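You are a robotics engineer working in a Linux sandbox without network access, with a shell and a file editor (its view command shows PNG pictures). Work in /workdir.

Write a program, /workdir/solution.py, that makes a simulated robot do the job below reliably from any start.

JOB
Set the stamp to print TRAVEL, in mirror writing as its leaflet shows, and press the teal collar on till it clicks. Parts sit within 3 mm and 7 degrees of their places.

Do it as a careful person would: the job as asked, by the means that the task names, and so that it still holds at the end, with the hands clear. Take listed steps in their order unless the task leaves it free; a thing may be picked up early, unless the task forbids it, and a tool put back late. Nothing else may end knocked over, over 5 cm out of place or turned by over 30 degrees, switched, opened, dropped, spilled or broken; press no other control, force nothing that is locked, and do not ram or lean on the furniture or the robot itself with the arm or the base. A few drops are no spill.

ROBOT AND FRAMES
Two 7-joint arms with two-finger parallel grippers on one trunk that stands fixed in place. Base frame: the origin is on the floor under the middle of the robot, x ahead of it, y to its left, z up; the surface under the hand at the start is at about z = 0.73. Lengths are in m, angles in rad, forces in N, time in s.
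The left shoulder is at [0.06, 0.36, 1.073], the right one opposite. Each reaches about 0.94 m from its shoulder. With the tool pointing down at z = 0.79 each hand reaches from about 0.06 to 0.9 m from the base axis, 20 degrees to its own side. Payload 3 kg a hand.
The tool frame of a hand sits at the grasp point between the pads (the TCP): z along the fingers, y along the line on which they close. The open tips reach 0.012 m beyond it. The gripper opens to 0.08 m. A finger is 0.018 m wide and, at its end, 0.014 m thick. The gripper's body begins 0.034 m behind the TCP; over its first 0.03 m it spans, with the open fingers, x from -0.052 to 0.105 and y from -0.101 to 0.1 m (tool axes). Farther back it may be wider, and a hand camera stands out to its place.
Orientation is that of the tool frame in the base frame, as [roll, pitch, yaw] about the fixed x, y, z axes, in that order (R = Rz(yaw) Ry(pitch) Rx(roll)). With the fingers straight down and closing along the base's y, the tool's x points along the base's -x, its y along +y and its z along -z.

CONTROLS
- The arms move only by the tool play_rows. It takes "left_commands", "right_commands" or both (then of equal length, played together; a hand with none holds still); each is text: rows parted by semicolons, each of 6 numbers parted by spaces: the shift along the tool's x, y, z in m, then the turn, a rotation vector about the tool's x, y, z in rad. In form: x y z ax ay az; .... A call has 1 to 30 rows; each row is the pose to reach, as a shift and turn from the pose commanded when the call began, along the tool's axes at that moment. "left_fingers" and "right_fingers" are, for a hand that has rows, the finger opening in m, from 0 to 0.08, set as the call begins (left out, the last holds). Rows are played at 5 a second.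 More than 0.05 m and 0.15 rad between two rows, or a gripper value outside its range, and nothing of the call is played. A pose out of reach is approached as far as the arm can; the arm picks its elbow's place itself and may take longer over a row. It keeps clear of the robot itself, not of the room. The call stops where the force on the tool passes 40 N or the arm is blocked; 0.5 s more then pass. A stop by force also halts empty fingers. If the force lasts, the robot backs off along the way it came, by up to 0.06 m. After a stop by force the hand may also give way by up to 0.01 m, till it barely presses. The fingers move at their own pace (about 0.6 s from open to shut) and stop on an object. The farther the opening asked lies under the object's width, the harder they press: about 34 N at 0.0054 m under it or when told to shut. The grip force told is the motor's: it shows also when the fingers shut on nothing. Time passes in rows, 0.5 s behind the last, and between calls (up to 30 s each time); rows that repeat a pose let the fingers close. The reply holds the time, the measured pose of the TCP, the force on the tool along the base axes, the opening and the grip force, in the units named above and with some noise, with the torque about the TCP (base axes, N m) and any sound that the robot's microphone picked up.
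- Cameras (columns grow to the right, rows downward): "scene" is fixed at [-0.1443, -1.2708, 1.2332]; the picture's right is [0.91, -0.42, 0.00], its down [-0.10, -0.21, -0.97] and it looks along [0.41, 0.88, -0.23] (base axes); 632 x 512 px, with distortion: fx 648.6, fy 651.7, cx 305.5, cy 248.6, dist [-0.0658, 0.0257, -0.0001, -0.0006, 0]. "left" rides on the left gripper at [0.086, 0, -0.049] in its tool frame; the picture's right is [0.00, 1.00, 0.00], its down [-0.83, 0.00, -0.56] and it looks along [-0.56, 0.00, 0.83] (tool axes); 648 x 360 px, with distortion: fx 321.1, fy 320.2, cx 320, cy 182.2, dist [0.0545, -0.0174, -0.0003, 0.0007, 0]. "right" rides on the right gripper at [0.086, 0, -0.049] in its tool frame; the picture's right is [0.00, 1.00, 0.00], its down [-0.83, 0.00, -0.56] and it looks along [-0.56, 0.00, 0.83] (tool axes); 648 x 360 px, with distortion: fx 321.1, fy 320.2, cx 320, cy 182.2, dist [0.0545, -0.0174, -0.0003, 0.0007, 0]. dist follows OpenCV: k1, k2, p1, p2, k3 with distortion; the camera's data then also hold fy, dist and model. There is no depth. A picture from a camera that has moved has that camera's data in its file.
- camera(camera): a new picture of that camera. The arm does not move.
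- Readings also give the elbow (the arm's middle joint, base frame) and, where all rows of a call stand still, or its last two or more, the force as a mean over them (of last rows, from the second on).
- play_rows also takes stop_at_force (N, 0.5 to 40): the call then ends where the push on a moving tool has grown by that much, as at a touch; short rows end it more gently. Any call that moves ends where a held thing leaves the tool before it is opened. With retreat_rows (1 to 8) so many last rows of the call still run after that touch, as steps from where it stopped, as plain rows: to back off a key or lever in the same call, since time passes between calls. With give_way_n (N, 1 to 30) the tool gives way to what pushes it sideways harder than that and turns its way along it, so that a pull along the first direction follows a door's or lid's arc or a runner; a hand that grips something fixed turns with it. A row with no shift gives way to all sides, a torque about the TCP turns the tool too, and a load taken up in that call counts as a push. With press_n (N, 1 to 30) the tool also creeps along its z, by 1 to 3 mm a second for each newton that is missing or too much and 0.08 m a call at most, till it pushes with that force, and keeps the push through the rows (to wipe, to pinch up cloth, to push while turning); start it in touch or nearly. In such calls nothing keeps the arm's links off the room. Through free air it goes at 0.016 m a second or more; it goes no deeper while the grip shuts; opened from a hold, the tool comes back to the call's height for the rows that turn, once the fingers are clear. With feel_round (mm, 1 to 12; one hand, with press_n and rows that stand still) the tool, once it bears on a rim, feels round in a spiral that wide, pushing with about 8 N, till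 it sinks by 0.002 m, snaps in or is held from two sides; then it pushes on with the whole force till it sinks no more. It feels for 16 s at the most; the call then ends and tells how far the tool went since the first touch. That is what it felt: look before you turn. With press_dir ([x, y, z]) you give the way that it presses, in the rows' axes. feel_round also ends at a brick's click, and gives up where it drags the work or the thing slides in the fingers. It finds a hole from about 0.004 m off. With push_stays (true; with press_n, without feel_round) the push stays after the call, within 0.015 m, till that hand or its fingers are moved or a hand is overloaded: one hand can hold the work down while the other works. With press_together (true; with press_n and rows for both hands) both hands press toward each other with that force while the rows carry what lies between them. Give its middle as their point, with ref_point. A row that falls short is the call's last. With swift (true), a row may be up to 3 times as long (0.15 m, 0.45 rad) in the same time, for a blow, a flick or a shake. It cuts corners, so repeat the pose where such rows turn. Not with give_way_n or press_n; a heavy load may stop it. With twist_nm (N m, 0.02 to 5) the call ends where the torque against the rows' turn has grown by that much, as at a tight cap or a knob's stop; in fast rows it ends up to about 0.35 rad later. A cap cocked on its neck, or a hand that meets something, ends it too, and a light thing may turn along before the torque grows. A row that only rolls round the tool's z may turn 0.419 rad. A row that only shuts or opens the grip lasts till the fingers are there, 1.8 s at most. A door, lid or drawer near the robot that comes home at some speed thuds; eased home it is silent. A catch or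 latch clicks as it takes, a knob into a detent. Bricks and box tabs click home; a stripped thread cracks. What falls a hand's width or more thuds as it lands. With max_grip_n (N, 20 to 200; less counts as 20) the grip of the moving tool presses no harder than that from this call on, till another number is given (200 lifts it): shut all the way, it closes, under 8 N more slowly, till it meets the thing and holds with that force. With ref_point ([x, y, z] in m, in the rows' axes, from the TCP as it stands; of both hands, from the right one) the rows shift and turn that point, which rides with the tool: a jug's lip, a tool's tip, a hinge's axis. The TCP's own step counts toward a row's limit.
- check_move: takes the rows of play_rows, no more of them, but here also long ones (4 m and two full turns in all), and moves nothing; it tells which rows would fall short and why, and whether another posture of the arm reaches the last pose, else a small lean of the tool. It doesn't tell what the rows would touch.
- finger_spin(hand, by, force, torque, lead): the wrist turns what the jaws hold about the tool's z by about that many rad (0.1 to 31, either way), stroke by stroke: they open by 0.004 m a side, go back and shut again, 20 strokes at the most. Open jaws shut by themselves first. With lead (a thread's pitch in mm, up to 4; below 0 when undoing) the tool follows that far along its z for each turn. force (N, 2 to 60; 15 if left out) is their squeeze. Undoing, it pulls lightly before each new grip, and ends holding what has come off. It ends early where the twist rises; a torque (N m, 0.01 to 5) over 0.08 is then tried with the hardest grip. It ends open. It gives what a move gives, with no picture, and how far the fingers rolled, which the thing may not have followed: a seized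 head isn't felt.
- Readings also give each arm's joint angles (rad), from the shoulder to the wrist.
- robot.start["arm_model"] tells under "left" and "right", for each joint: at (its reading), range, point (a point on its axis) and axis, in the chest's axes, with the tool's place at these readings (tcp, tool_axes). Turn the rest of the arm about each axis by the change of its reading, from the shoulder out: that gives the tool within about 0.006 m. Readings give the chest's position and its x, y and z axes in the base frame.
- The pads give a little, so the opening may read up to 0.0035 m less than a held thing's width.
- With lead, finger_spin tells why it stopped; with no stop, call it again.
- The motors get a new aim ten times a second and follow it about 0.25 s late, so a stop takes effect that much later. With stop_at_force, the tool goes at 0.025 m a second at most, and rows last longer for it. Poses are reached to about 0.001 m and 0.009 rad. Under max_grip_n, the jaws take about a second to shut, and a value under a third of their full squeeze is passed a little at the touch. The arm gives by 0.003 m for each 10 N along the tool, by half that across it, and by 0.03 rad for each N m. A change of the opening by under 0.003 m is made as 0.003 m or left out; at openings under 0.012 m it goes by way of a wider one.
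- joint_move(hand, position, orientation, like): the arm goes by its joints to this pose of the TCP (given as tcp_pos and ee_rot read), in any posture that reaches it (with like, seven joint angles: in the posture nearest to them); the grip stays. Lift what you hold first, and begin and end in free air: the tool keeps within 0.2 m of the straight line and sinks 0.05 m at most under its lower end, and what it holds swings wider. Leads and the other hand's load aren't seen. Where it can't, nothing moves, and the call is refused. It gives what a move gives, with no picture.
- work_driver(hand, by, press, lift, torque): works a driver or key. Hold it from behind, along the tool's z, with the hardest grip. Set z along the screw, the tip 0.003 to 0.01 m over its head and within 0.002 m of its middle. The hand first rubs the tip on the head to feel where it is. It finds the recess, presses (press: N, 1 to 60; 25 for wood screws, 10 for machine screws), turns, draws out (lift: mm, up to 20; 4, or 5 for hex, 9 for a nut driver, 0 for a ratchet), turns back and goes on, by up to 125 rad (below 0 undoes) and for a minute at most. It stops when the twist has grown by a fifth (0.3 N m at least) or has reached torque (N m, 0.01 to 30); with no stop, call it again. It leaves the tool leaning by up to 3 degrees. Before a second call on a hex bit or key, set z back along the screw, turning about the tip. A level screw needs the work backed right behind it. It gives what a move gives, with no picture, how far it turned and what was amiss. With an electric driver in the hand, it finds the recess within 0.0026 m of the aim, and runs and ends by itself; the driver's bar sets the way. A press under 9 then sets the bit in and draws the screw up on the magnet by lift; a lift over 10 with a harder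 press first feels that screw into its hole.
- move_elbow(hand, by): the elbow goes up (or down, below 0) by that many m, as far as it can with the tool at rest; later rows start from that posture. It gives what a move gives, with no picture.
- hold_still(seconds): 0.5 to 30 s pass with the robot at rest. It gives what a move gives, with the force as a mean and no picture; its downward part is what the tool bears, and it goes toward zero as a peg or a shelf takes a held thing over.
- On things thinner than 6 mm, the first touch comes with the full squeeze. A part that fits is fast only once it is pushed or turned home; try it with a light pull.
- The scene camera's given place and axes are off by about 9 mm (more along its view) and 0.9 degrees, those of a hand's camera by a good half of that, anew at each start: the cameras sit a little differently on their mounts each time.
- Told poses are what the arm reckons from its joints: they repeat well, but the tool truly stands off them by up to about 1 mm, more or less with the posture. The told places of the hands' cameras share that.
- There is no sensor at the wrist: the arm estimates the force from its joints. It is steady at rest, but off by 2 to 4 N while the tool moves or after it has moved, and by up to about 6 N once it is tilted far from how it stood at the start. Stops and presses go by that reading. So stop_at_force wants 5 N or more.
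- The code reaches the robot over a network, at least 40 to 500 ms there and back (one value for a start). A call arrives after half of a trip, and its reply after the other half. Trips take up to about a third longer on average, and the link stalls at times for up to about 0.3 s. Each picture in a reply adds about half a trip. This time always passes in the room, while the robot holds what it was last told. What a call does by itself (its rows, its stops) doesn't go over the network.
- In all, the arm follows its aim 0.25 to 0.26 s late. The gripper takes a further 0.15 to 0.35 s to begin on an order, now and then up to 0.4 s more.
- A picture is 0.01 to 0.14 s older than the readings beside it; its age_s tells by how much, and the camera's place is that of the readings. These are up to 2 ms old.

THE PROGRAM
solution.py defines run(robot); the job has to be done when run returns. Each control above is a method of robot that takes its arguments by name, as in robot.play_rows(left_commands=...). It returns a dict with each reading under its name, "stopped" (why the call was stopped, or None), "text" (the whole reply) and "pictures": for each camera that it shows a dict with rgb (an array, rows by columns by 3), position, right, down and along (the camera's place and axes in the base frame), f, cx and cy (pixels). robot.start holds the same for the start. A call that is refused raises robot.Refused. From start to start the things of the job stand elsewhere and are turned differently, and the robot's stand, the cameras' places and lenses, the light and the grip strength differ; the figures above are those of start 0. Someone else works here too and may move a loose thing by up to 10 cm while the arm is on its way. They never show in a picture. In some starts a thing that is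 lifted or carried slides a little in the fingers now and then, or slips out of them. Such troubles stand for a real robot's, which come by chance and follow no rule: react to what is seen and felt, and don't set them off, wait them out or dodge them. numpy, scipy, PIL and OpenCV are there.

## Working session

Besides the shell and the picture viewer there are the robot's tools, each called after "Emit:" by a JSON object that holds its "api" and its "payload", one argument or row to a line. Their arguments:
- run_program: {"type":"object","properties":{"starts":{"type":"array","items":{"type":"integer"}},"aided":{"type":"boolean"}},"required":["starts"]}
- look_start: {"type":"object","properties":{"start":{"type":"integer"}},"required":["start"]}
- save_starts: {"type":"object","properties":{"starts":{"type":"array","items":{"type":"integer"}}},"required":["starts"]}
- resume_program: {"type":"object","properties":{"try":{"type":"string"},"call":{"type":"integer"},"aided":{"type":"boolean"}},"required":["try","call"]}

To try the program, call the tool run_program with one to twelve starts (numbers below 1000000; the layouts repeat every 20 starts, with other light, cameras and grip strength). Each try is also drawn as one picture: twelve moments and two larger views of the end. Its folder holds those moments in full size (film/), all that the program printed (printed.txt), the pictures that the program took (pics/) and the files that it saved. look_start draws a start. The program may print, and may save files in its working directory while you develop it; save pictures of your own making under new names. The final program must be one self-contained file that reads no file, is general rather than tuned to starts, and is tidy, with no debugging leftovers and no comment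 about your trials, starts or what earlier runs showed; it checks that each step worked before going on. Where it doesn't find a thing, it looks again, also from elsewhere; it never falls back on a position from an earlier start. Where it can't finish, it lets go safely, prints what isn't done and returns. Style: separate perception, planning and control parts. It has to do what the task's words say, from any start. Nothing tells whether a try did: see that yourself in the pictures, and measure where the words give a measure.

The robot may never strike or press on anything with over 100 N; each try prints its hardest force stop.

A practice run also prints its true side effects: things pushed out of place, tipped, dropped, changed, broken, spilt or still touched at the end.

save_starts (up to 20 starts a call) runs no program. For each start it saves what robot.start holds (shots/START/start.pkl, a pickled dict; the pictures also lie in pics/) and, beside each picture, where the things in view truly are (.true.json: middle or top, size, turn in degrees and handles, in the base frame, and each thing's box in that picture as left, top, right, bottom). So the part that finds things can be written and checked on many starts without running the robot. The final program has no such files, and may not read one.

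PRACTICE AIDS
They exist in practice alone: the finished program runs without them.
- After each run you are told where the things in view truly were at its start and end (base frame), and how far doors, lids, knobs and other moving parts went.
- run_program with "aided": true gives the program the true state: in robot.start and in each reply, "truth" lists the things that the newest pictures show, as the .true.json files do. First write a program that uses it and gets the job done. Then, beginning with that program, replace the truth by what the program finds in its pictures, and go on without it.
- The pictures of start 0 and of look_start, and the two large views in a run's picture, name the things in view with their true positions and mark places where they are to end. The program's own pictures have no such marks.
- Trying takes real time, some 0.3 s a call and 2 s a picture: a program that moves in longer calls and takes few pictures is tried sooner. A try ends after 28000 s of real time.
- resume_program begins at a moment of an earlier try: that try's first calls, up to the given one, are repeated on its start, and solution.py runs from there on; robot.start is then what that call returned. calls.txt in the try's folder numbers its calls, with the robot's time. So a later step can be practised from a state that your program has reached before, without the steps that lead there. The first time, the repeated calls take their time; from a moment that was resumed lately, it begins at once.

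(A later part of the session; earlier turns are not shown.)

```bash
cd /workdir && cat src/g_arm.py src/h_job.py dev/dbg.py build.py
```

```text
# ======================================================================
# Control: one arm
# ======================================================================

class Setback(Exception):
    """A step did not work out; the job looks again and takes it up anew."""


class Arm:
    """Moves one arm. `aim` is the commanded pose, `pose` the measured one, `held` a body in the tool's frame."""

    def __init__(self, robot, hand):
        self.robot, self.hand = robot, hand
        self.reach, self.eye = Reach(1 if hand == "left" else -1), Eye()
        self.calibrated, self.clicked, self.held, self.grasp = False, False, None, None
        self._note(robot.start)
        self.aim = self.pose

    def _note(self, reply):
        rotation = Rotation.from_euler("xyz", reply[self.hand + "_ee_rot"]).as_matrix()
        self.pose = pose(reply[self.hand + "_tcp_pos"], rotation)
        self.opening = float(reply[self.hand + "_grip_width"])
        self.force = np.array(reply[self.hand + "_ft_force"], float)
        self.clicked |= "click" in str(reply.get("text", "")).lower()

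    @property
    def carried(self):
        """The held body in the base frame, or None."""
        return self.held and self.held.moved(self.pose @ self.held.pose)

    @property
    def still_holds(self):
        return self.held is not None and self.opening > self.grasp.widths[0] - 2 * MM

    def play(self, poses, fingers=None, **options):
        """Go through poses; False if the robot stopped on the way."""
        for first in range(0, len(poses), 30):
            rows = poses[first:first + 30]
            text = ";".join(" ".join("%.5f" % value for value in to_twist(inverse(self.aim) @ row)) for row in rows)
            order = {self.hand + "_commands": text, **options}
            if fingers is not None:
                order[self.hand + "_fingers"] = fingers
            reply = self.robot.play_rows(**order)
            self._note(reply)
            self.aim = self.pose if reply["stopped"] else rows[-1]
            if reply["stopped"]:
                return False
        return True

    def follow(self, poses, fingers=None):
        """Go through poses in free air."""
        arrived = self.play(poses or [self.aim], fingers)
        if self.held and not self.still_holds:
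            raise Setback("the %s slipped out of the fingers" % self.held.name)
        if not arrived or np.linalg.norm(self.pose[:3, 3] - self.aim[:3, 3]) > 0.01:
            raise Setback("the %s arm did not get where it was sent" % self.hand)

    def move(self, target, step=0.04):
        self.follow(self.reach.sweep(self.aim, target, step))

    def feel(self, shift, step, force=7.0):
        """Shift the tool in even steps; False if it met something that pushed back with that force."""
        count = max(1, int(math.ceil(np.linalg.norm(shift) / step)))
        return self.play([pose(np.multiply(shift, row / count)) @ self.aim for row in range(1, count + 1)],
                         stop_at_force=force)

    def lower_to(self, height, step, force=7.0):
        return self.feel((0, 0, height - self.pose[2, 3]), step, force)

    def settle(self, target, distance=0.3 * MM, angle=0.005):
        """Nudge the aim till the joints, which stick a little, have put the tool at the target."""
        for attempt in range(12):
            error = to_twist(inverse(self.pose) @ target)
            slack = 1 + attempt / 12
            if np.linalg.norm(error[:2]) < distance * slack and abs(error[5]) < angle * slack and abs(error[2]) < 0.8 * MM:
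                return
            limit = np.array([2 * MM] * 3 + [0.02] * 3)
            self.play([self.aim @ from_twist(np.clip(0.6 * error, -limit, limit))])

    def shut(self, body, grasp):
        """Close on a body; False if the fingers don't find its width."""
        self.play([self.aim], fingers=0.0)
        if not grasp.widths[0] < self.opening < grasp.widths[1]:
            return False
        nominal = inverse(grasp.tool)
        along = carry(inverse(self.pose), body.pose[:3, 3]) - nominal[:3, 3]
        self.held, self.grasp = body.moved(pose((along[0], 0, along[2])) @ nominal), grasp
        return True

    def release(self, opening):
        self.held = None
        self.play([self.aim], fingers=opening)

    def rise(self, height=TRAVEL_Z):
        if self.aim[2, 3] < height:
            self.move(raised(self.aim, height - self.aim[2, 3]), 0.025)

    def look(self):
        picture = self.robot.camera(camera=self.hand)["pictures"][self.hand]
        return View(picture, self.eye, self.pose, round(self.opening, 3))


# ======================================================================
# Control: the job
# ======================================================================

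# Poses (x, y, z, heading in degrees) of the left tool; those of the right one are their mirror images.
PARKED = (0.32, 0.5, 1.05, 0)
SURVEY = ((0.48, 0.10, 1.06, 0), (0.46, 0.30, 0.96, 0), (0.44, 0.16, 0.95, 60),
          (0.40, 0.06, 0.95, 0), (0.44, 0.25, 0.95, -80), (0.46, 0.16, 0.95, -150))
SECOND_SURVEY = ((0.54, 0.20, 1.06, -10), (0.54, 0.40, 1.03, 0), (0.46, 0.34, 1.02, 60),
                 (0.34, 0.10, 1.00, 0), (0.50, 0.42, 1.02, -90), (0.50, 0.34, 1.00, -180))

ATTEMPTS = 12
NUDGES = ((0, 0), (0, 0.7), (0, -0.7), (0.7, 0), (-0.7, 0), (0.6, 1.2), (-0.6, -1.2), (-0.6, 1.2), (0.6, -1.2))
PRESS_FORCE = 31.0


class Job:
    def __init__(self, robot):
        self.arms = [Arm(robot, "left"), Arm(robot, "right")]
        self.scene = Scene()
        self.planner = Planner(self.scene, [arm.reach for arm in self.arms])
        self.surveys = 0

    # ---- Moving about

    @staticmethod
    def mirrored(arm, x, y, z, heading):
        return tool_pose(x, y * arm.reach.side, z, heading * DEG * arm.reach.side)

    def travel(self, target, opening=None):
        arm = self.arm
        load = arm.held.outline if arm.held else None
        way = self.planner.route(arm.reach, arm.aim, target, round(max(opening or 0, arm.opening), 2), load)
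        if way is None:
            raise Setback("no way leads past the leaflet")
        arm.follow(way, opening)

    def park(self):
        self.travel(self.mirrored(self.arm, *PARKED), 0.08)

    def use(self, reach):
        """Work with that arm from now on, with the other one out of the way."""
        if reach is not self.arm.reach:
            self.park()
            self.arm, = (arm for arm in self.arms if arm.reach is reach)

    # ---- Looking

    def look(self):
        view = self.arm.look()
        self.scene.note(view, self.arm.carried)
        return view

    def survey(self):
        """Look over the whole table with both hands, from other places each time."""
        views = []
        for arm in sorted(self.arms, key=lambda arm: arm is not self.arm):
            self.use(arm.reach)
            for place in SURVEY + (SECOND_SURVEY if self.surveys else ()):
                target = self.mirrored(arm, *place)
                if self.planner.can_be(arm.reach, target, 0.08):
                    self.travel(target, 0.08)
                    views.append(arm.look())
        self.surveys += 1
        self.scene.take_survey(views, align=self.scene.table is None)

    def look_round(self, body):
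        """Look for a thing that is not where it was, from above that place; True if it is found."""
        views = []
        for target in self.planner.views_round(self.arm.reach, body, (0.19,), 0.05):
            self.travel(target, None if self.arm.held else 0.08)
            views.append(self.look())
        if body.name in BLOCKS:
            return self.scene.loose(body.name) is not None
        return self.scene.search(body.name, views, self.arm.carried) is not None

    def confirm(self, body, view):
        """The body as a close view shows it. If it has moved, it is sought and the step begins anew."""
        found = self.scene.measure(body, view, self.arm.carried)
        if found is None:
            self.scene.forget(body)
            self.look_round(body)
            raise Setback("the %s was not where it had been" % body.name)
        return found

    def calibrate(self):
        """Refine the camera's place on the hand by looking at the holder from all sides."""
        arm, scene, views = self.arm, self.scene, []
        for target in self.planner.views_round(arm.reach, scene.holder, (0.08, 0.12), 0.015):
            self.travel(target, 0.08)
            views.append(self.look())
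            self.confirm(scene.holder, views[-1])
        holder, before = scene.holder.moved(levelled(scene.holder.pose, TABLE_Z)), arm.eye.correction
        others = scene.things(without=holder) + scene.seated_parts()
        agreement, = fit([holder], views, others, reaches=(3, 2, 1, 0.6, 0.6), eye=arm.eye)
        checks = [scene.measure(holder, view) for view in views]
        if agreement.share < 0.55 or any(check is None or apart(check.pose, holder.pose) > MM for check in checks):
            arm.eye.correction = before
            raise Setback("the views of the holder disagree")
        arm.calibrated = True

    # ---- Taking and putting down

    def take(self, body, grasp):
        """Grip a loose thing, after a close look at what and where it is."""
        arm = self.arm
        self.travel(raised(body.pose @ grasp.tool, HOVER), grasp.opening)
        view = self.look()
        if body.name in BLOCKS:
            seen = self.scene.loose(body.name)
            if seen is None:
                self.look_round(body)
            if seen is None or apart(seen.pose, body.pose) > 6 * MM or angle_between(seen.pose, body.pose) > 0.2:
                raise Setback("the %s does not stand as it seemed to" % body.name)
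            body = seen
        body = self.confirm(body, view)
        target = body.pose @ grasp.tool
        arm.move(raised(target, 0.035))
        if not arm.lower_to(target[2, 3], 4 * MM):
            raise Setback("the fingers met something on the way to the %s" % body.name)
        arm.settle(target, 0.6 * MM, 0.012)
        if not arm.shut(body, grasp):
            arm.release(grasp.opening)
            raise Setback("the fingers did not find the %s" % body.name)
        self.scene.forget(body)

    def put_down(self, place):
        """Carry the held thing to a pose on the table and let it go there."""
        arm = self.arm
        target = place @ inverse(arm.held.pose)
        self.travel(raised(target, max(0.03, TRAVEL_Z - target[2, 3])))
        if arm.lower_to(target[2, 3] + 0.008, 5 * MM):
            arm.lower_to(target[2, 3] - 0.003, 1.2 * MM, force=5.0)
        self.let_go(place)

    def let_go(self, place):
        arm, body = self.arm, self.arm.held
        arm.release(arm.grasp.opening)
        arm.rise(arm.aim[2, 3] + HOVER)
        view = self.look()
        if body.name not in BLOCKS and not self.scene.search(body.name, [view]):
            self.look_round(body.moved(place))

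    def shift(self, body):
        """Bring a thing to where the hand has room for it."""
        plan = self.planner.shifting(body, self.arm.reach)
        if plan is None:
            self.survey()
            raise Setback("the hand has no room at the %s" % body.name)
        reach, grasp, place = plan
        self.use(reach)
        self.take(body, grasp)
        if body.name in BLOCKS:
            self.put_down(place)
        else:
            self.arm.play(reach.sweep(self.arm.aim, raised(place @ grasp.tool, 0.5 * MM), 0.005), stop_at_force=20)
            self.let_go(place)

    def recover(self):
        """Get the hand empty and clear after a setback."""
        arm = self.arm
        if arm.still_holds:
            arm.rise()
            body = arm.carried
            resting = body.moved(levelled(body.pose, TABLE_Z))
            place = self.planner.better_place(arm.reach, resting, arm.grasp, self.scene.things(), sliding=False)
            if place is not None:
                self.put_down(place)
        elif arm.held:
            lost = arm.carried
            arm.release(0.08)
            arm.rise()
            self.look_round(lost)
        arm.rise()

    # ---- Setting the parts

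    def line_up(self, name):
        """Bring the held part over the holder and see exactly how both lie."""
        arm, scene = self.arm, self.scene
        for _ in range(3):
            if not self.planner.can_seat(arm.reach, name, arm.grasp, scene.holder):
                raise Setback("the hand has no room at the holder")
            self.travel(self.planner.staging(arm.reach, name, arm.grasp, scene.holder))
            view = self.look()
            if scene.measure(scene.holder, view, arm.carried):
                break
            self.look_round(scene.holder)
        else:
            raise Setback("the holder is not to be seen")
        seen = measure_held(arm.carried, view, scene.things())
        if seen is None:
            raise Setback("the %s has slid in the fingers" % name)
        slide = to_twist(inverse(arm.carried.pose) @ seen.pose)
        if name == "collar":
            arm.held = arm.held.moved(inverse(arm.pose) @ seen.pose)
        elif np.linalg.norm(slide[[0, 2]]) > 2.5 * MM or abs(slide[4]) > 0.05:
            raise Setback("the %s has slid in the fingers" % name)

    def tool_for(self, x, y, z):
        """The tool's pose that holds the part at a place (mm) in the holder's frame."""
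        return self.scene.holder.pose @ pose(np.multiply((x, y, z), MM)) @ inverse(self.arm.held.pose)

    def part_height(self):
        return (inverse(self.scene.holder.pose) @ self.arm.carried.pose)[2, 3] / MM

    def enter(self, x, start, end, attempts):
        """Lower the held part from one height to another (mm) at x; where it meets a rim, try a little to the side."""
        arm = self.arm
        for along, across in NUDGES[:attempts]:
            arm.settle(self.tool_for(x + along, across, start))
            arm.lower_to(self.tool_for(x, 0, end)[2, 3], 1.2 * MM)
            if not arm.still_holds:
                break
            if self.part_height() < (start + 2 * end) / 3:
                return
            arm.move(raised(arm.aim, (start - self.part_height()) * MM), 0.004)
        raise Setback("the %s does not go in" % arm.held.name)

    def seat_block(self, letter):
        """Lower the held block beside its neighbour, and push it up to that one."""
        arm, last = self.arm, letter == WORD[-1]
        x = SLOT_X[letter] - (0 if last else 2.5)
        clear = POCKET_FLOOR + BLOCK_HEIGHT + 3
        arm.move(self.tool_for(x, 0, clear + 6))
        arm.move(self.tool_for(x, 0, clear), 0.004)
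        self.enter(x, clear, HOLDER_SIZE[2] + 2, attempts=5)
        self.enter(x, HOLDER_SIZE[2] + 2, POCKET_FLOOR + 0.5, attempts=len(NUDGES))
        if not last:
            along = self.scene.holder.pose[:3, 0]
            arm.feel(along * (along @ (self.tool_for(SLOT_X[letter] + 0.5, 0, 0) - arm.pose)[:3, 3]), MM, force=6.0)
        arm.release(0.03)

    def seat_collar(self):
        """Lower the held collar over the blocks and onto the pins, and press it till it clicks."""
        arm = self.arm
        clear = POCKET_FLOOR + BLOCK_HEIGHT + 2
        arm.move(self.tool_for(0.7, 0, clear + 12))
        arm.move(self.tool_for(0.7, 0, clear), 0.004)
        self.enter(0.7, clear, PIN_TOP + 1.5, attempts=len(NUDGES))
        arm.clicked = False
        self.enter(0, PIN_TOP + 1.5, HOLDER_SIZE[2] + 2.5, attempts=len(NUDGES))
        self.press()
        arm.release(0.058)

    def press(self):
        """Push down till the collar clicks or the force is at its limit, and ease off again."""
        arm, rest = self.arm, self.arm.force[2]
        for _ in range(30):
            if arm.clicked or arm.force[2] > PRESS_FORCE or not arm.play([raised(arm.aim, -MM)]):
                break
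        arm.play([raised(arm.aim, max(0.0, arm.pose[2, 3] - arm.aim[2, 3]))])

    def set_part(self, name):
        """One go at getting a part into the holder; it may only get the part or the holder to a better place."""
        scene = self.scene
        part = scene.loose(name)
        if part is None or scene.holder is None or scene.leaflet is None:
            self.survey()
            return
        if not self.planner.workable(scene.holder):
            self.shift(scene.holder)
            return
        plan = self.planner.setting(part, self.arm.reach)
        if plan is None:
            self.shift(part)
            return
        self.use(plan[0])
        if not self.arm.calibrated:
            self.calibrate()
            return
        self.take(part, plan[1])
        self.line_up(name)
        if name == "collar":
            self.seat_collar()
        else:
            self.seat_block(name)
        scene.seated.append(name)
        self.arm.rise()
        self.inspect(name)

    def inspect(self, name):
        scene = self.scene
        self.travel(raised(self.planner.staging(self.arm.reach, WORD[0], self.arm.grasp, scene.holder), 0.02))
        view = self.look()
        scene.measure(scene.holder, view)
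        scene.check_seated([view])

    def assemble(self):
        self.arm = self.arms[1]
        self.use(self.arms[0].reach)
        for name in SEATS:
            for _ in range(ATTEMPTS):
                try:
                    self.set_part(name)
                except Setback as setback:
                    print("Again, as %s." % setback)
                    self.recover()
                if name in self.scene.seated:
                    break
            else:
                raise Setback("the %s could not be set" % name)


def run(robot):
    job = Job(robot)
    try:
        job.assemble()
        print("The stamp is set to %s and its collar has clicked." % WORD)
    except (Setback, robot.Refused) as trouble:
        missing = ", ".join(name for name in SEATS if name not in job.scene.seated)
        print("Not done: %s (%s)." % (missing, trouble))
    job.park()
import pickle as _pk, traceback as _tb, time as _tm
np.set_printoptions(precision=2, suppress=True, linewidth=220)
_LOG, _TR, _OUT, _J = [], {}, [], []
def _p(*a): _OUT.append(' '.join(str(x) for x in a))
_print = print
def print(*a): _print(*a); _p('>>', *a)
class _Spy:
    def __init__(s, robot): s._r = robot; s.start = robot.start; s.Refused = robot.Refused; s.n = 0; s.t = 0
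    def __getattr__(s, name):
        f = getattr(s._r, name)
        def call(**kw):
            r = f(**kw); s.n += 1; s.t = r.get('time_s', s.t)
            for t in r.get('truth') or []:
                k = t['name']; v = (t['centre'], t['yaw'], t['tilt'])
                if 'hub' not in k and k in _TR and _TR[k] != v: _p('     truth', k, v)
                _TR[k] = v
            if name == 'camera':
                a = [a for a in _J[0].arms if a.hand == kw['camera']][0]; p = dict(r['pictures'][a.hand])
                _LOG.append((a.hand, p, a.pose, round(a.opening, 3), r.get('truth'), s.n, a.eye.correction, a.held and (a.held.name, a.held.pose), _J[0].scene.holder and _J[0].scene.holder.pose))
                _p('   #%d picture %d' % (s.n, len(_LOG) - 1))
            else:
                extra = [l for l in r['text'].split('\n') if not l.startswith(('left', 'right', 'chest', 'time_s', 'stops so', 'stopped in'))]
                if r['stopped'] or extra:
                    h = 'left' if 'left_commands' in kw else 'right'
                    _p('   #%d t %.0f' % (s.n, s.t), 'z %.1f' % (r[h + '_tcp_pos'][2] * 1000 - 730), 'F', r[h + '_ft_force'], 'w', r[h + '_grip_width'], (r['stopped'] or '')[:150], extra or '')
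            return r
        return call
def _wrap(cls, name, after=None, before=None):
    f = getattr(cls, name)
    def g(s, *a, **k):
        if before: _p(before(s, *a, **k))
        r = f(s, *a, **k)
        if after: _p(after(s, r, *a, **k))
        return r
    setattr(cls, name, g)
_xy = lambda P: '(%.4f %.4f %.1f yaw %.1f)' % (P[0, 3], P[1, 3], P[2, 3] * 1000 - 730, yaw_of(P) / DEG)
_wrap(Job, 'set_part', before=lambda s, n: '== %s #%d t %.0f' % (n, s.arm.robot.n, s.arm.robot.t))
_wrap(Job, 'take', before=lambda s, b, g: ' take %s %s %s heading %.0f cost %.1f' % (s.arm.hand, b.name, _xy(b.pose), heading_of(g.tool) / DEG, g.cost), after=lambda s, r, b, g: '  width %.4f' % s.arm.opening)
_wrap(Job, 'put_down', before=lambda s, p: ' put down ' + _xy(p))
_wrap(Job, 'calibrate', before=lambda s: ' calibrate ' + s.arm.hand, after=lambda s, r: '  eye %s' % (to_twist(s.arm.eye.correction) * 1000))
_wrap(Job, 'survey', after=lambda s, r: ' survey ' + ' '.join(b.name + _xy(b.pose) for b in s.scene.things()))
_wrap(Job, 'look_round', before=lambda s, b: ' look round ' + b.name)
_wrap(Job, 'enter', after=lambda s, r, *a, **k: '  entered %s' % (to_twist(inverse(s.scene.holder.pose) @ s.arm.carried.pose) * 1000))
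_wrap(Job, 'press', after=lambda s, r: '  pressed clicked %s' % s.arm.clicked)
_fit = fit
def fit(bodies, views, *a, **k):
    before = [b.pose for b in bodies]; r = _fit(bodies, views, *a, **k)
    if len(views) == 1 or k.get('eye'):
        _p('    fit', ' | '.join('%s %.2f %.2f n%d %s' % (b.name, q.share, q.ends, q.count, (to_twist(inverse(p) @ b.pose) * 1000).round(1)) for b, q, p in zip(bodies, r, before)))
    return r
_init = Job.__init__
def _ji(s, robot): _J.append(s); _init(s, robot)
Job.__init__ = _ji
_run = run
def run(robot):
    t0 = _tm.process_time()
    try: _run(_Spy(robot))
    except Exception: print(_tb.format_exc())
    _p('cpu %.0f' % (_tm.process_time() - t0))
    for e in _LOG: e[1]['rgb'] = cv2.imencode('.png', e[1]['rgb'])[1]
    _pk.dump(_LOG, open('log.pkl', 'wb')); open('trace.txt', 'w').write('\n'.join(_OUT) + '\n')
import sys,glob
def source(parts=None):
    out=''
    for f in sorted(glob.glob('/workdir/src/[a-z]_*.py')):
        if parts and f.split('/')[-1][0] not in parts: continue
        out+=open(f).read()
    return out.replace('#GLYPHS\n',open('/workdir/src/glyphs.py').read())
if __name__=='__main__':
    s=source()
    for f in sys.argv[1:]: s+='\n\n'+open(f).read()
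    open('/workdir/solution.py','w').write(s)
    compile(s,'solution.py','exec')
```

```bash
cd /workdir && python3 build.py dev/dbg.py && ls runs | tail -5
```

```text
007_start113
007_start116
007_start117
007_start119
008_start115
```

Emit:
{"api": "run_program", "payload": {
  "starts": [135],
  "aided": true
}}

```text
start 135: the program ran to its end; ended at 1115 s after 420 calls; force stops 0; side effects: none; picture: runs/009_start135/film.png
truly, at the start (base frame, m): type holder middle [0.375, -0.014, 0.743], turned 178.0 degrees; letter l block middle [0.443, 0.066, 0.744], turned 62.0 degrees; letter e block middle [0.502, 0.096, 0.744], turned -109.0 degrees; letter v block middle [0.571, 0.083, 0.744], turned -105.0 degrees; letter a block middle [0.504, 0.042, 0.744], turned 89.0 degrees; letter r block middle [0.47, -0.249, 0.744], turned -120.0 degrees; letter t block middle [0.48, 0.215, 0.744], turned 57.0 degrees; locking collar middle [0.322, -0.167, 0.734], turned 105.0 degrees; letter s block middle [0.502, 0.265, 0.744], turned -85.0 degrees; letter o block middle [0.552, -0.29, 0.744], turned -96.0 degrees; stamp leaflet middle [0.745, 0.087, 0.863], turned -83.0 degrees
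truly, at the end (base frame, m): type holder middle [0.375, -0.013, 0.743], turned 178.0 degrees; letter l block middle [0.417, -0.015, 0.756], turned 178.0 degrees; letter e block middle [0.401, -0.014, 0.756], turned 178.0 degrees; letter v block middle [0.384, -0.013, 0.756], turned 178.0 degrees; letter a block middle [0.366, -0.013, 0.756], turned 178.0 degrees; letter r block middle [0.349, -0.012, 0.756], turned 178.0 degrees; letter t block middle [0.333, -0.012, 0.756], turned 178.0 degrees; locking collar middle [0.351, -0.109, 0.734], turned 1.0 degrees; tape hub middle [0.4, -0.537, 0.757], turned -90.0 degrees; tape hub middle [0.4, -0.453, 0.757], turned -90.0 degrees; hub block middle [0.442, -0.495, 0.739], turned -90.0 degrees; tape hub middle [0.484, -0.537, 0.757], turned -90.0 degrees; tape hub middle [0.484, -0.453, 0.757], turned -90.0 degrees; letter s block middle [0.502, 0.265, 0.744], turned -85.0 degrees; letter o block middle [0.552, -0.29, 0.744], turned -96.0 degrees
Again, as the collar slipped out of the fingers.
Again, as the holder was not where it had been.
Again, as the holder was not where it had been.
Again, as the views of the holder disagree.
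Again, as the views of the holder disagree.
Again, as the views of the holder disagree.
Again, as the holder was not where it had been.
Again, as the holder was not where it had been.
Again, as the holder was not where it had been.
Again, as the holder was not where it had been.
Again, as the holder was not where it had been.
Not done: collar (the collar could not be set).
Traceback (most recent call last):
  File "solution.py", line 1649, in run
    try: _run(_Spy(robot))
         ~~~~^^^^^^^^^^^^^
  File "solution.py", line 1590, in run
    job.park()
    ~~~~~~~~^^
  File "solution.py", line 1316, in park
    self.travel(self.mirrored(self.arm, *PARKED), 0.08)
    ~~~~~~~~~~~^^^^^^^^^^^^^^^^^^^^^^^^^^^^^^^^^^^^^^^^
  File "solution.py", line 1313, in travel
    arm.follow(way, opening)
    ~~~~~~~~~~^^^^^^^^^^^^^^
  File "solution.py", line 1230, in follow
    raise Setback("the %s arm did not get where it was sent" % self.hand)
<run_path>.Setback: the left arm did not get where it was sent
```

```bash
cd /workdir && cut -c1-260 runs/009_start135/trace.txt | head -230
```

```text
== T #1 t 5
   #3 picture 0
   #5 picture 1
   #7 picture 2
   #9 picture 3
   #11 picture 4
   #13 picture 5
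   #17 picture 6
   #19 picture 7
   #21 picture 8
   #23 picture 9
   #25 picture 10
   #27 picture 11
 survey T(0.4792 0.2153 0.0 yaw 55.0) E(0.5015 0.0956 0.0 yaw -110.0) O(0.5518 -0.2906 0.0 yaw -95.0) V(0.5711 0.0827 0.0 yaw -105.0) S(0.5018 0.2649 0.0 yaw -85.0) R(0.4697 -0.2498 0.0 yaw -120.0) A(0.5036 0.0416 0.0 yaw 90.0) L(0.4431 0.0657 0.0 yaw 65.0) ho
== T #27 t 62
 calibrate right
   #30 picture 12
    fit holder 0.92 0.93 n466 [-0.2  0.2  0.  -0.3 -1.4  1.1]
   #32 picture 13
    fit holder 0.89 0.93 n474 [ 0.1 -0.  -0.1  0.2 -0.4  1.1]
   #34 picture 14
    fit holder 0.72 0.74 n466 [-0.  -0.7  0.   0.6 -1.9  0.5]
   #36 picture 15
    fit holder 0.96 0.95 n456 [ 0.5  0.9 -0.5 -2.2  1.  -2.3]
    fit holder 0.83 0.89 n1862 [-0.3 -0.3 -0.  -1.9  0.7 -0.3]
    fit holder 0.92 0.98 n466 [-0.  -0.1  0.2 -0.3 -0.9  0.8]
    fit holder 0.88 0.94 n474 [ 0.1  0.3  0.1  0.  -0.4  2.4]
    fit holder 0.76 0.95 n466 [-0.1 -0.3  0.2  0.6 -0.3  2.3]
    fit holder 0.96 0.95 n456 [ 0.1  0.3 -0.4 -2.   0.6 -0.1]
  eye [ 1.4  -1.13  1.95  5.75  8.63 -0.4 ]
== T #36 t 113
 take right T (0.4792 0.2153 0.0 yaw 55.0) heading -0 cost 0.0
   #39 picture 16
    fit T 0.97 1.00 n182 [-0.2 -0.   0.   0.2  0.  22.6]
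     truth letter t block ([0.48, 0.215, 0.744], 56.0, 0)
  width 0.0211
     truth letter t block ([0.388, -0.014, 0.795], 178.0, 0)
   #45 picture 17
    fit holder 0.71 0.59 n305 [-0.3 -0.6 -0.   0.5  0.4  2.8]
    fit T 0.98 1.00 n53 [ 0.3 -0.1  0.1 -0.4 14.6  0.5]
     truth letter t block ([0.335, -0.012, 0.792], 178.0, 0)
     truth letter t block ([0.334, -0.012, 0.786], 178.0, 0)
     truth letter t block ([0.336, -0.012, 0.786], 178.0, 0)
     truth letter t block ([0.335, -0.012, 0.786], 178.0, 0)
     truth letter t block ([0.335, -0.012, 0.766], 178.0, 0)
  entered [40.03 -0.38 22.56 -5.59  2.    0.29]
     truth letter t block ([0.334, -0.011, 0.765], 178.0, 0)
     truth letter t block ([0.335, -0.012, 0.765], 178.0, 0)
     truth letter t block ([0.335, -0.012, 0.762], 178.0, 0)
   #54 t 152 z 42.0 F [2.0, -0.3, 2.1] w 0.0211 stopped in row 6 (right hand): the force on the tool changed by as much as was asked; the commanded pose now lies on the row's line, as far along as t 
     truth letter t block ([0.335, -0.012, 0.765], 178.0, 0)
     truth letter t block ([0.335, -0.013, 0.765], 178.0, 0)
     truth letter t block ([0.336, -0.013, 0.765], 178.0, 1)
     truth letter t block ([0.335, -0.013, 0.765], 178.0, 0)
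     truth letter t block ([0.336, -0.012, 0.765], 178.0, 0)
     truth letter t block ([0.335, -0.013, 0.765], 178.0, 0)
     truth letter t block ([0.334, -0.013, 0.765], 178.0, 0)
     truth letter t block ([0.336, -0.012, 0.765], 178.0, 0)
     truth letter t block ([0.335, -0.013, 0.765], 178.0, 0)
     truth letter t block ([0.336, -0.013, 0.765], 178.0, 0)
     truth letter t block ([0.336, -0.012, 0.757], 178.0, 0)
  entered [39.84  0.83 12.76  3.59 -0.   -0.71]
     truth letter t block ([0.333, -0.012, 0.756], 178.0, 0)
     truth type holder ([0.375, -0.013, 0.743], 178.0, 0)
   #71 picture 18
    fit holder 0.72 0.72 n404 [-0.4  0.  -0.   0.4 -0.5 -0.7]
    fit T 0.66 0.51 n197 [0.6 0.4 0.4 0.1 0.2 0.5]
== R #71 t 173
 take right R (0.4695 -0.2499 0.0 yaw -120.0) heading 180 cost 0.0
   #73 picture 19
    fit R 0.99 0.98 n193 [ 0.2  0.1  0.1 -0.3  0.  -2.3]
  width 0.0211
     truth letter r block ([0.36, -0.012, 0.795], 178.0, 0)
     truth letter r block ([0.361, -0.013, 0.795], 178.0, 0)
   #80 picture 20
    fit holder 0.78 0.50 n257 [ 0.7  0.1  0.3 -0.1 -1.  -1.3]
 look round holder
     truth letter r block ([0.326, -0.011, 0.91], 178.0, 0)
   #82 picture 21
     truth letter r block ([0.375, -0.065, 0.91], -92.0, 1)
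   #84 picture 22
     truth letter r block ([0.428, -0.015, 0.909], -2.0, 1)
   #86 picture 23
     truth letter r block ([0.403, 0.03, 0.91], 59.0, 0)
   #88 picture 24
     truth letter r block ([0.374, -0.001, 0.91], -107.0, 0)
     truth letter r block ([0.359, -0.013, 0.795], 178.0, 0)
   #91 picture 25
    fit holder 0.81 0.55 n257 [-0.1 -0.2  0.3 -0.1 -1.2 -0.1]
    fit R 1.00 1.00 n71 [-0.2 -0.   0.8 -0.8 10.7 -0.2]
     truth letter r block ([0.352, -0.013, 0.792], 178.0, 0)
     truth letter r block ([0.352, -0.013, 0.786], 178.0, 0)
     truth letter r block ([0.352, -0.013, 0.787], 178.0, 1)
     truth letter r block ([0.352, -0.013, 0.765], 178.0, 1)
  entered [23.76  0.28 21.5   0.4   4.    2.18]
     truth letter r block ([0.352, -0.012, 0.765], 178.0, 0)
     truth letter r block ([0.352, -0.013, 0.765], 178.0, 0)
     truth letter r block ([0.352, -0.013, 0.766], 178.0, 1)
     truth letter r block ([0.351, -0.013, 0.757], 178.0, 1)
  entered [24.39  0.06 12.9  -0.58  3.   -5.82]
     truth letter r block ([0.35, -0.012, 0.757], 178.0, 1)
     truth letter r block ([0.35, -0.013, 0.756], 178.0, 0)
   #106 picture 26
    fit holder 0.82 0.83 n411 [ 0.3  0.   0.3  0.  -0.7 -3.9]
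    fit T 0.64 0.97 n91 [-0.6  0.3  0.1 -0.1 -0.3  1.4] | R 0.83 0.93 n154 [-0.8  0.2  0.4 -0.1 -0.4  0.3]
== A #106 t 249
 take right A (0.5042 0.0409 0.0 yaw 90.0) heading -0 cost 0.0
   #108 picture 27
    fit A 0.95 0.97 n186 [  0.1   0.1  -0.    0.3  -0.1 -30.8]
     truth letter a block ([0.503, 0.042, 0.744], 88.0, 0)
  width 0.0211
     truth letter a block ([0.39, -0.014, 0.794], 178.0, 0)
   #114 picture 28
    fit holder 0.69 0.43 n293 [-0.3 -0.3 -0.1  0.4 -0.6  4.4]
 look round holder
     truth letter a block ([0.341, -0.011, 0.91], 37.0, 0)
     truth letter a block ([0.327, -0.012, 0.91], -2.0, 0)
   #117 picture 29
     truth letter a block ([0.375, -0.062, 0.91], 88.0, 0)
     truth letter a block ([0.374, -0.062, 0.91], 88.0, 0)
   #119 picture 30
     truth letter a block ([0.426, -0.015, 0.909], 178.0, 0)
     truth letter a block ([0.425, -0.015, 0.909], 178.0, 0)
   #121 picture 31
     truth letter a block ([0.401, 0.028, 0.91], -121.0, 0)
   #123 picture 32
     truth letter a block ([0.39, -0.014, 0.795], 178.0, 0)
   #125 picture 33
    fit holder 0.69 0.59 n293 [ 0.2 -0.4 -0.   0.5  0.6  3.7]
    fit A 0.91 0.85 n46 [ 0.3 -0.   0.7  0.4  6.7  0.2]
     truth letter a block ([0.37, -0.013, 0.792], 178.0, 0)
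     truth letter a block ([0.369, -0.012, 0.786], 178.0, 0)
     truth letter a block ([0.369, -0.014, 0.786], 178.0, 0)
     truth letter a block ([0.368, -0.013, 0.786], 178.0, 0)
     truth letter a block ([0.369, -0.013, 0.786], 178.0, 0)
     truth letter a block ([0.369, -0.013, 0.766], 178.0, 0)
  entered [ 6.05 -0.02 22.38  5.59  0.01  4.31]
     truth letter a block ([0.368, -0.013, 0.756], 178.0, 0)
  entered [ 6.8  -0.01 12.08 -3.59  2.01 -4.69]
     truth letter a block ([0.366, -0.013, 0.756], 178.0, 0)
     truth letter r block ([0.349, -0.013, 0.756], 178.0, 0)
     truth letter a block ([0.367, -0.013, 0.756], 178.0, 0)
   #139 picture 34
    fit holder 0.70 0.63 n371 [-0.7  0.1 -0.   0.3 -0.6 -1.6]
    fit T 0.91 1.00 n141 [ 0.7  0.4  0.4 -0.1  0.3  0.3] | R 0.63 1.00 n107 [ 0.7  0.3  0.4 -0.1  0.3  1.1] | A 0.38 0.55 n130 [ 0.7 -0.4  0.3 -0.3  0.3 -0.4]
== V #139 t 324
 take right V (0.5717 0.0814 0.0 yaw -105.0) heading 90 cost 0.0
   #142 picture 35
    fit V 0.84 0.93 n201 [-0.   0.   0.1 -0.  -0.  -4.5]
     truth letter v block ([0.572, 0.083, 0.744], -105.0, 0)
  width 0.0169
 put down (0.5567 0.0364 0.0 yaw -105.0)
     truth letter v block ([0.557, 0.037, 0.793], -105.0, 0)
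     truth letter v block ([0.558, 0.037, 0.752], -105.0, 0)
     truth letter v block ([0.558, 0.038, 0.744], -105.0, 0)
   #148 t 348 z 24.1 F [1.4, 0.2, 1.2] w 0.0169 stopped in row 10 (right hand): the force on the tool changed by as much as was asked; the commanded pose now lies on the row's line, as far along as  
   #151 picture 36
== V #151 t 351
 take right V (0.5575 0.0369 0.0 yaw -105.0) heading 180 cost 0.0
   #153 picture 37
    fit V 0.94 0.92 n186 [-0.   0.2  0.1 -0.1  0.1 -3.2]
  width 0.0211
     truth letter v block ([0.36, -0.013, 0.795], 178.0, 0)
   #158 picture 38
    fit holder 0.75 0.52 n223 [ 0.5  0.3  0.5 -0.1 -0.9 -1.1]
    fit V 0.97 0.95 n68 [ 0.1  0.1  0.  -1.  -3.7  0.4]
     truth letter v block ([0.386, -0.013, 0.793], 178.0, 1)
     truth letter v block ([0.386, -0.014, 0.787], 178.0, 0)
     truth letter v block ([0.387, -0.014, 0.786], 178.0, 0)
     truth letter v block ([0.387, -0.014, 0.787], 178.0, 0)
     truth letter v block ([0.387, -0.014, 0.766], 178.0, 0)
  entered [-11.33   0.08  21.69   1.59   5.    -0.53]
     truth letter v block ([0.387, -0.013, 0.756], 178.0, 0)
  entered [-11.91  -0.44  12.19   1.59   5.    -0.53]
     truth letter v block ([0.384, -0.014, 0.756], 178.0, 0)
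     truth letter a block ([0.366, -0.013, 0.756], 178.0, 0)
     truth letter r block ([0.349, -0.012, 0.756], 178.0, 0)
     truth letter t block ([0.332, -0.012, 0.756], 178.0, 1)
     truth letter v block ([0.384, -0.013, 0.756], 178.0, 0)
     truth letter t block ([0.333, -0.012, 0.756], 178.0, 0)
   #170 picture 39
    fit holder 0.86 0.98 n378 [ 0.3  0.   0.5 -0.1 -0.8  0.4]
    fit T 0.67 0.89 n92 [-0.1  0.   0.1 -0.2 -0.1  1.1] | R 0.70 0.84 n100 [-0.2 -0.1  0.1 -0.1 -0.1  0.6] | A 0.65 1.00 n93 [-0.3 -0.6  0.1 -0.1 -0.1  0.7] | V 0.68 0.84 n149 [-0.4 -0.3  0.2  0.3 -0.2 -1.3]
== E #170 t 386
 take right E (0.5016 0.0955 0.0 yaw -110.0) heading 180 cost 0.0
   #172 picture 40
    fit E 0.96 1.00 n189 [ 0.   0.1  0.1 -0.2 -0.1 21.6]
  width 0.0211
     truth letter e block ([0.357, -0.012, 0.795], 178.0, 0)
   #178 picture 41
    fit holder 0.82 0.86 n207 [-0.1  0.2  0.6 -0.1 -1.4 -1. ]
    fit E 0.97 0.95 n69 [-0.1  0.3  0.5 -2.1 -2.5  0.9]
     truth letter e block ([0.403, -0.015, 0.793], 178.0, 0)
     truth letter e block ([0.403, -0.015, 0.787], 178.0, 0)
     truth letter e block ([0.403, -0.014, 0.787], 178.0, 0)
     truth letter e block ([0.404, -0.014, 0.787], 178.0, 0)
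     truth letter e block ([0.403, -0.015, 0.787], 178.0, 0)
     truth letter e block ([0.403, -0.014, 0.787], 178.0, 0)
     truth letter e block ([0.403, -0.015, 0.787], 178.0, 0)
     truth letter e block ([0.403, -0.015, 0.764], 178.0, 0)
  entered [-27.87  -0.1   22.07  -1.59  -0.     0.07]
     truth letter e block ([0.404, -0.014, 0.756], 178.0, 0)
  entered [-28.31  -0.26  13.77   0.59  -2.     0.07]
     truth letter e block ([0.401, -0.014, 0.756], 178.0, 0)
   #194 picture 42
    fit holder 0.88 0.98 n330 [ 0.2 -0.   0.5 -0.  -1.2 -0.4]
    fit T 0.71 0.95 n94 [-0.1  0.1  0.1 -0.1 -0.2  1.1] | R 0.67 0.95 n102 [-0.2 -0.1  0.1 -0.  -0.1  1.5] | A 0.58 1.00 n93 [-0.2 -0.6  0.1 -0.1 -0.1  0. ] | V 0.64 0.95 n101 [-0.2 -0.4  0.1  0.1 -0.1  1.6] | E 0.86 1.00 n152 [-0.2 -0.1  0.1  0.2 -0.2 -0.1]
== L #194 t 427
 take right L (0.4434 0.0656 0.0 yaw 65.0) heading -0 cost 0.0
   #196 picture 43
    fit L 0.99 1.00 n162 [ -0.7  -0.4   0.1   0.2   0.1 -48.4]
  width 0.0211
     truth letter l block ([0.387, -0.014, 0.795], 178.0, 0)
   #201 picture 44
    fit holder 0.75 0.55 n234 [-0.2 -0.6  0.   0.4  0.7  2.7]
    fit L 0.82 0.86 n39 [ 0.1  0.1  0.3  0.  15.7 -0.5]
     truth letter l block ([0.417, -0.015, 0.792], 178.0, 0)
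     truth letter l block ([0.417, -0.015, 0.787], 178.0, 0)
     truth letter l block ([0.417, -0.015, 0.786], 178.0, 0)
     truth letter l block ([0.417, -0.014, 0.787], 178.0, 0)
     truth letter l block ([0.417, -0.015, 0.787], 178.0, 0)
     truth letter l block ([0.417, -0.015, 0.786], 178.0, 0)
     truth letter l block ([0.417, -0.014, 0.786], 178.0, 0)
     truth letter l block ([0.417, -0.014, 0.787], 178.0, 0)
     truth letter l block ([0.418, -0.014, 0.766], 178.0, 0)
  entered [-42.23  -0.22  21.8    5.59   3.     1.37]
     truth letter l block ([0.418, -0.015, 0.764], 178.0, 0)
     truth letter l block ([0.418, -0.014, 0.766], 178.0, 0)
     truth letter l block ([0.417, -0.015, 0.765], 178.0, 0)
     truth letter l block ([0.417, -0.015, 0.756], 178.0, 0)
```

View /workdir/runs/009_start135/film.png

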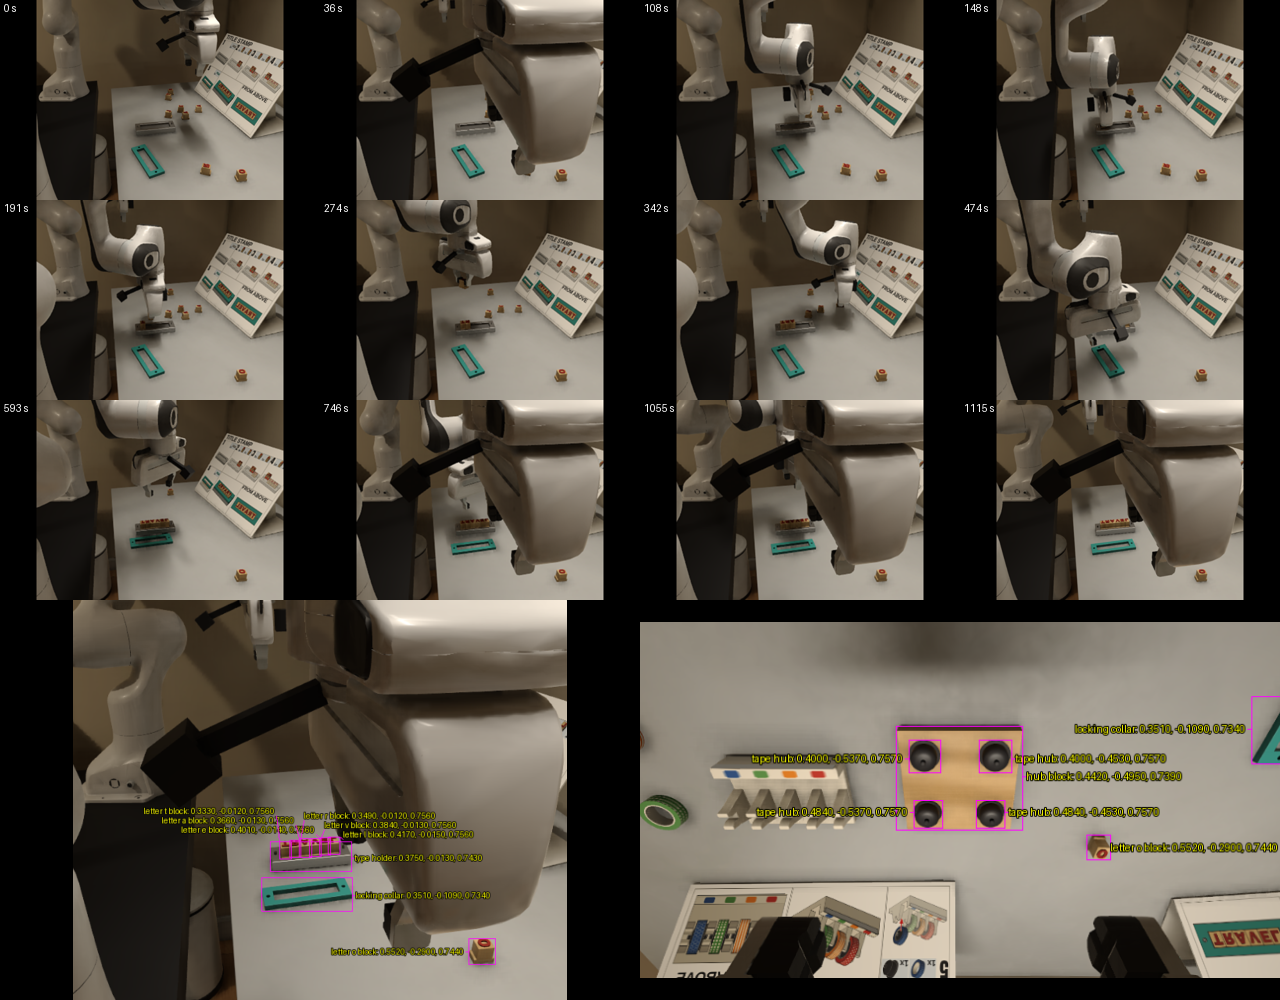

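```bash
cd /workdir && cut -c1-330 runs/009_start135/trace.txt | sed -n '230,400p'; tail -22 runs/009_start135/trace.txt | cut -c1-400
```

```text
     truth letter l block ([0.417, -0.015, 0.756], 178.0, 0)
  entered [-41.69   0.6   12.29   5.59   4.     1.37]
   #219 picture 45
    fit holder 0.78 0.98 n307 [-0.1  0.  -0.   0.   0.7  0.7]
    fit T 0.85 0.98 n147 [ 0.2  0.3  0.1 -0.   0.1  1. ] | R 0.69 1.00 n102 [ 0.2  0.3  0.1  0.   0.1 -0.2] | A 0.59 0.97 n91 [ 0.1 -0.2  0.1 -0.1  0.  -0.4] | V 0.58 0.95 n95 [ 0.   0.1  0.  -0.1 -0.   0.2] | E 0.81 0.97 n104 [ 0.1  0.2  0.1 -0.3 -0.   0.6] | L 0.60 1.00 n88 [ 0.6  0.5  0.2 -0.1  0.2  0.9]
== collar #219 t 469
 take right collar (0.3213 -0.1676 0.0 yaw 104.9) heading -0 cost 0.0
   #221 picture 46
    fit collar 0.93 0.96 n619 [ 0.1 -0.2  0.2  0.3  0.3 -1.2]
     truth locking collar ([0.322, -0.167, 0.735], 105.0, 0)
  width 0.0449
     truth locking collar ([0.387, -0.079, 0.796], 177.0, 0)
   #229 picture 47
    fit holder 0.65 0.51 n72 [ 0.3 -0.2  0.1  0.   0.8  0.4]
 look round holder
     truth locking collar ([0.338, -0.025, 0.912], 36.0, 0)
     truth locking collar ([0.325, -0.012, 0.912], -3.0, 0)
     truth locking collar ([0.326, -0.012, 0.912], -3.0, 0)
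   #232 picture 48
     truth locking collar ([0.373, -0.062, 0.912], 87.0, 0)
   #234 picture 49
     truth locking collar ([0.425, -0.015, 0.912], 177.0, 0)
   #236 picture 50
     truth locking collar ([0.401, 0.029, 0.912], -121.0, 0)
   #238 picture 51
     truth locking collar ([0.387, -0.079, 0.797], 178.0, 0)
   #240 picture 52
    fit holder 0.64 0.51 n73 [ 0.4 -0.1  0.1  0.   0.8 -1.5]
 look round holder
     truth locking collar ([0.338, -0.025, 0.912], 36.0, 0)
     truth locking collar ([0.325, -0.011, 0.912], -2.0, 0)
   #243 picture 53
     truth locking collar ([0.373, -0.063, 0.912], 87.0, 0)
   #245 picture 54
     truth locking collar ([0.425, -0.015, 0.912], 177.0, 0)
     truth locking collar ([0.424, -0.015, 0.912], 177.0, 0)
   #247 picture 55
     truth locking collar ([0.4, 0.029, 0.912], -121.0, 0)
   #249 picture 56
     truth locking collar ([0.387, -0.079, 0.794], 178.0, 0)
     truth locking collar ([0.387, -0.078, 0.794], 178.0, 0)
   #251 picture 57
    fit holder 0.74 0.64 n70 [-0.1  0.   0.   0.1  0.6 -7.2]
 look round holder
     truth locking collar ([0.339, -0.025, 0.91], 36.0, 0)
     truth locking collar ([0.325, -0.012, 0.91], -2.0, 0)
   #254 picture 58
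     truth locking collar ([0.35, -0.078, 0.736], 0.0, 0)
   #255 t 577 z 190.3 F [1.6, 0.7, 1.9] w 0.0349 stopped in row 9 (right hand): the held thing left the tool; the commanded pose is now the measured one ['heard: thud']
>> Again, as the collar slipped out of the fingers.
     truth locking collar ([0.35, -0.078, 0.734], 0.0, 0)
 look round collar
   #258 picture 59
   #260 picture 60
   #262 picture 61
   #264 picture 62
== collar #264 t 598
 take left collar (0.3496 -0.0784 0.0 yaw 0.5) heading -90 cost 1.0
   #269 picture 63
    fit collar 0.96 1.00 n641 [-0.1 -0.  -0.3  2.3 -1.1 -0.4]
     truth locking collar ([0.35, -0.078, 0.735], 1.0, 0)
  width 0.0154
     truth locking collar ([0.351, -0.109, 0.738], 1.0, 0)
     truth locking collar ([0.351, -0.109, 0.734], 1.0, 0)
   #278 picture 64
    fit collar 0.99 1.00 n641 [ 1.9  0.3 -0.4  1.9 -0.7 10.1]
    fit collar 0.75 0.11 n580 [ 0.4  0.4 -0.5  1.6 -0.4 10.3]
    fit collar 0.70 0.08 n629 [  0.2  -1.4  -0.5   1.6   0.5 -42.9]
== collar #278 t 636
 calibrate left
   #281 picture 65
    fit holder 0.84 0.60 n208 [ 0.8 -0.3 -0.1  0.3  0.3 -0.2]
   #283 picture 66
    fit holder 0.66 0.58 n305 [ 0.1 -0.2 -0.2  0.2  0.4  0.5]
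   #285 picture 67
    fit holder 0.90 0.61 n212 [-0.1  0.3  0.1 -0.8  0.1 -0.2]
   #287 picture 68
    fit holder 0.80 0.44 n308 [-0.3 -0.2  0.5  0.  -1.  -3.2]
 look round holder
   #290 picture 69
   #292 picture 70
   #294 picture 71
   #296 picture 72
>> Again, as the holder was not where it had been.
== collar #296 t 688
 calibrate left
   #299 picture 73
    fit holder 0.79 0.44 n207 [ 0.7 -0.  -0.1  0.1  0.3 -4.3]
 look round holder
   #301 picture 74
   #303 picture 75
   #305 picture 76
   #307 picture 77
>> Again, as the holder was not where it had been.
== collar #307 t 725
 calibrate left
   #310 picture 78
    fit holder 0.85 0.80 n218 [ 0.2 -0.1 -0.1  0.2 -0.2 -0.5]
   #312 picture 79
    fit holder 0.71 0.78 n308 [0.7 0.1 0.1 0.2 0.  3. ]
   #314 picture 80
    fit holder 0.94 0.78 n207 [-0.2  0.1 -0.  -1.   0.1 -2.4]
   #316 picture 81
    fit holder 0.84 0.69 n308 [-0.6 -0.2  0.5 -0.  -1.5 -2.9]
    fit holder 0.75 0.58 n1034 [ 0.5  0.  -0.  -1.1 -0.1  2.1]
    fit holder 0.80 0.80 n216 [ 0.3  0.1 -0.2  0.2  0.5 -0.7]
    fit holder 0.70 0.92 n305 [ 0.2 -0.  -0.   0.2  0.   1.5]
    fit holder 0.86 0.40 n212 [-0.2 -0.1  0.  -0.8  0.  -0.7]
    fit holder 0.82 0.56 n308 [-0.4 -0.   0.5 -0.1 -1.4 -2.1]
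>> Again, as the views of the holder disagree.
== collar #316 t 761
 calibrate left
   #319 picture 82
    fit holder 0.81 0.57 n208 [ 0.7  0.  -0.2  0.2  0.5  2.1]
   #321 picture 83
    fit holder 0.71 0.96 n307 [-0.1 -0.  -0.1  0.1  0.1  0.4]
   #323 picture 84
    fit holder 0.97 0.96 n211 [ 0.1  0.2 -0.2 -1.  -0.  -0.2]
   #325 picture 85
    fit holder 0.87 0.71 n306 [-0.7 -0.3  0.5  0.1 -1.2 -3.5]
    fit holder 0.80 0.67 n1029 [ 0.3  0.1  0.  -0.7  0.   2.7]
    fit holder 0.86 0.84 n210 [ 0.6  0.  -0.2  0.2  0.5  0.3]
    fit holder 0.73 0.81 n307 [ 0.3 -0.  -0.   0.2  0.   3.6]
    fit holder 0.92 0.70 n207 [ 0.1  0.   0.  -0.7  0.  -0.8]
    fit holder 0.84 0.43 n308 [-0.4 -0.   0.5  0.  -1.  -1.9]
>> Again, as the views of the holder disagree.
== collar #325 t 789
 calibrate left
   #328 picture 86
    fit holder 0.82 0.58 n213 [ 0.6 -0.1 -0.2  0.2  0.5  0.7]
   #330 picture 87
    fit holder 0.64 0.67 n307 [-0.2  0.1 -0.1  0.1  0.4  0.7]
   #332 picture 88
    fit holder 0.99 0.96 n208 [-0.2  0.2 -0.2 -1.  -0.1  1.4]
   #334 picture 89
    fit holder 0.87 0.60 n310 [-0.6 -0.3  0.5  0.1 -1.3 -3.9]
    fit holder 0.80 0.66 n1031 [ 0.3  0.1  0.  -0.9 -1.2  2.4]
    fit holder 0.80 0.50 n216 [ 0.4  0.  -0.2  0.2  0.4 -0.7]
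    fit holder 0.66 0.52 n307 [ 0.2  0.1  0.1  0.2 -0.1  2.8]
    fit holder 0.91 0.70 n211 [ 0.   0.   0.  -0.7  0.   0.6]
    fit holder 0.85 0.46 n308 [-0.3 -0.   0.4 -0.  -1.2 -2.4]
>> Again, as the views of the holder disagree.
== collar #334 t 817
 calibrate left
   #337 picture 90
    fit holder 0.83 0.83 n212 [ 0.6 -0.3 -0.2  0.2  0.6 -0.7]
   #339 picture 91
    fit holder 0.70 0.76 n307 [-0.3  0.1 -0.1  0.2  0.1  1.9]
   #341 picture 92
    fit holder 0.98 0.93 n209 [ 0.1  0.4 -0.1 -1.  -0.2 -0.6]
   #343 picture 93
    fit holder 0.82 0.37 n304 [-0.7 -0.4  0.5  0.1 -1.1 -4.5]
 look round holder
   #346 picture 94
   #348 picture 95
   #350 picture 96
   #352 picture 97
>> Again, as the holder was not where it had been.
== collar #352 t 871
 calibrate left
   #355 picture 98
    fit holder 0.88 0.89 n219 [-0.  -0.1 -0.1  0.  -0.1  0.8]
   #357 picture 99
    fit holder 0.67 0.48 n304 [ 0.4 -0.  -0.4  0.1  1.  -1.7]
 look round holder
   #359 picture 100
   #361 picture 101
   #363 picture 102
   #365 picture 103
>> Again, as the holder was not where it had been.
== collar #365 t 915
   #419 picture 127
>> Again, as the holder was not where it had been.
>> Not done: collar (the collar could not be set).
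   #420 t 1115 z 320.7 F [1.0, 0.4, -1.1] w 0.08 stopped in row 17 (left hand): the arm was blocked (forearm on something outside); the commanded pose is now the measured one ['the left forearm leant on something, up to 85 N']
>> Traceback (most recent call last):
  File "solution.py", line 1649, in run
    try: _run(_Spy(robot))
         ~~~~^^^^^^^^^^^^^
  File "solution.py", line 1590, in run
    job.park()
    ~~~~~~~~^^
  File "solution.py", line 1316, in park
    self.travel(self.mirrored(self.arm, *PARKED), 0.08)
    ~~~~~~~~~~~^^^^^^^^^^^^^^^^^^^^^^^^^^^^^^^^^^^^^^^^
  File "solution.py", line 1313, in travel
    arm.follow(way, opening)
    ~~~~~~~~~~^^^^^^^^^^^^^^
  File "solution.py", line 1230, in follow
    raise Setback("the %s arm did not get where it was sent" % self.hand)
<run_path>.Setback: the left arm did not get where it was sent

cpu 124
```

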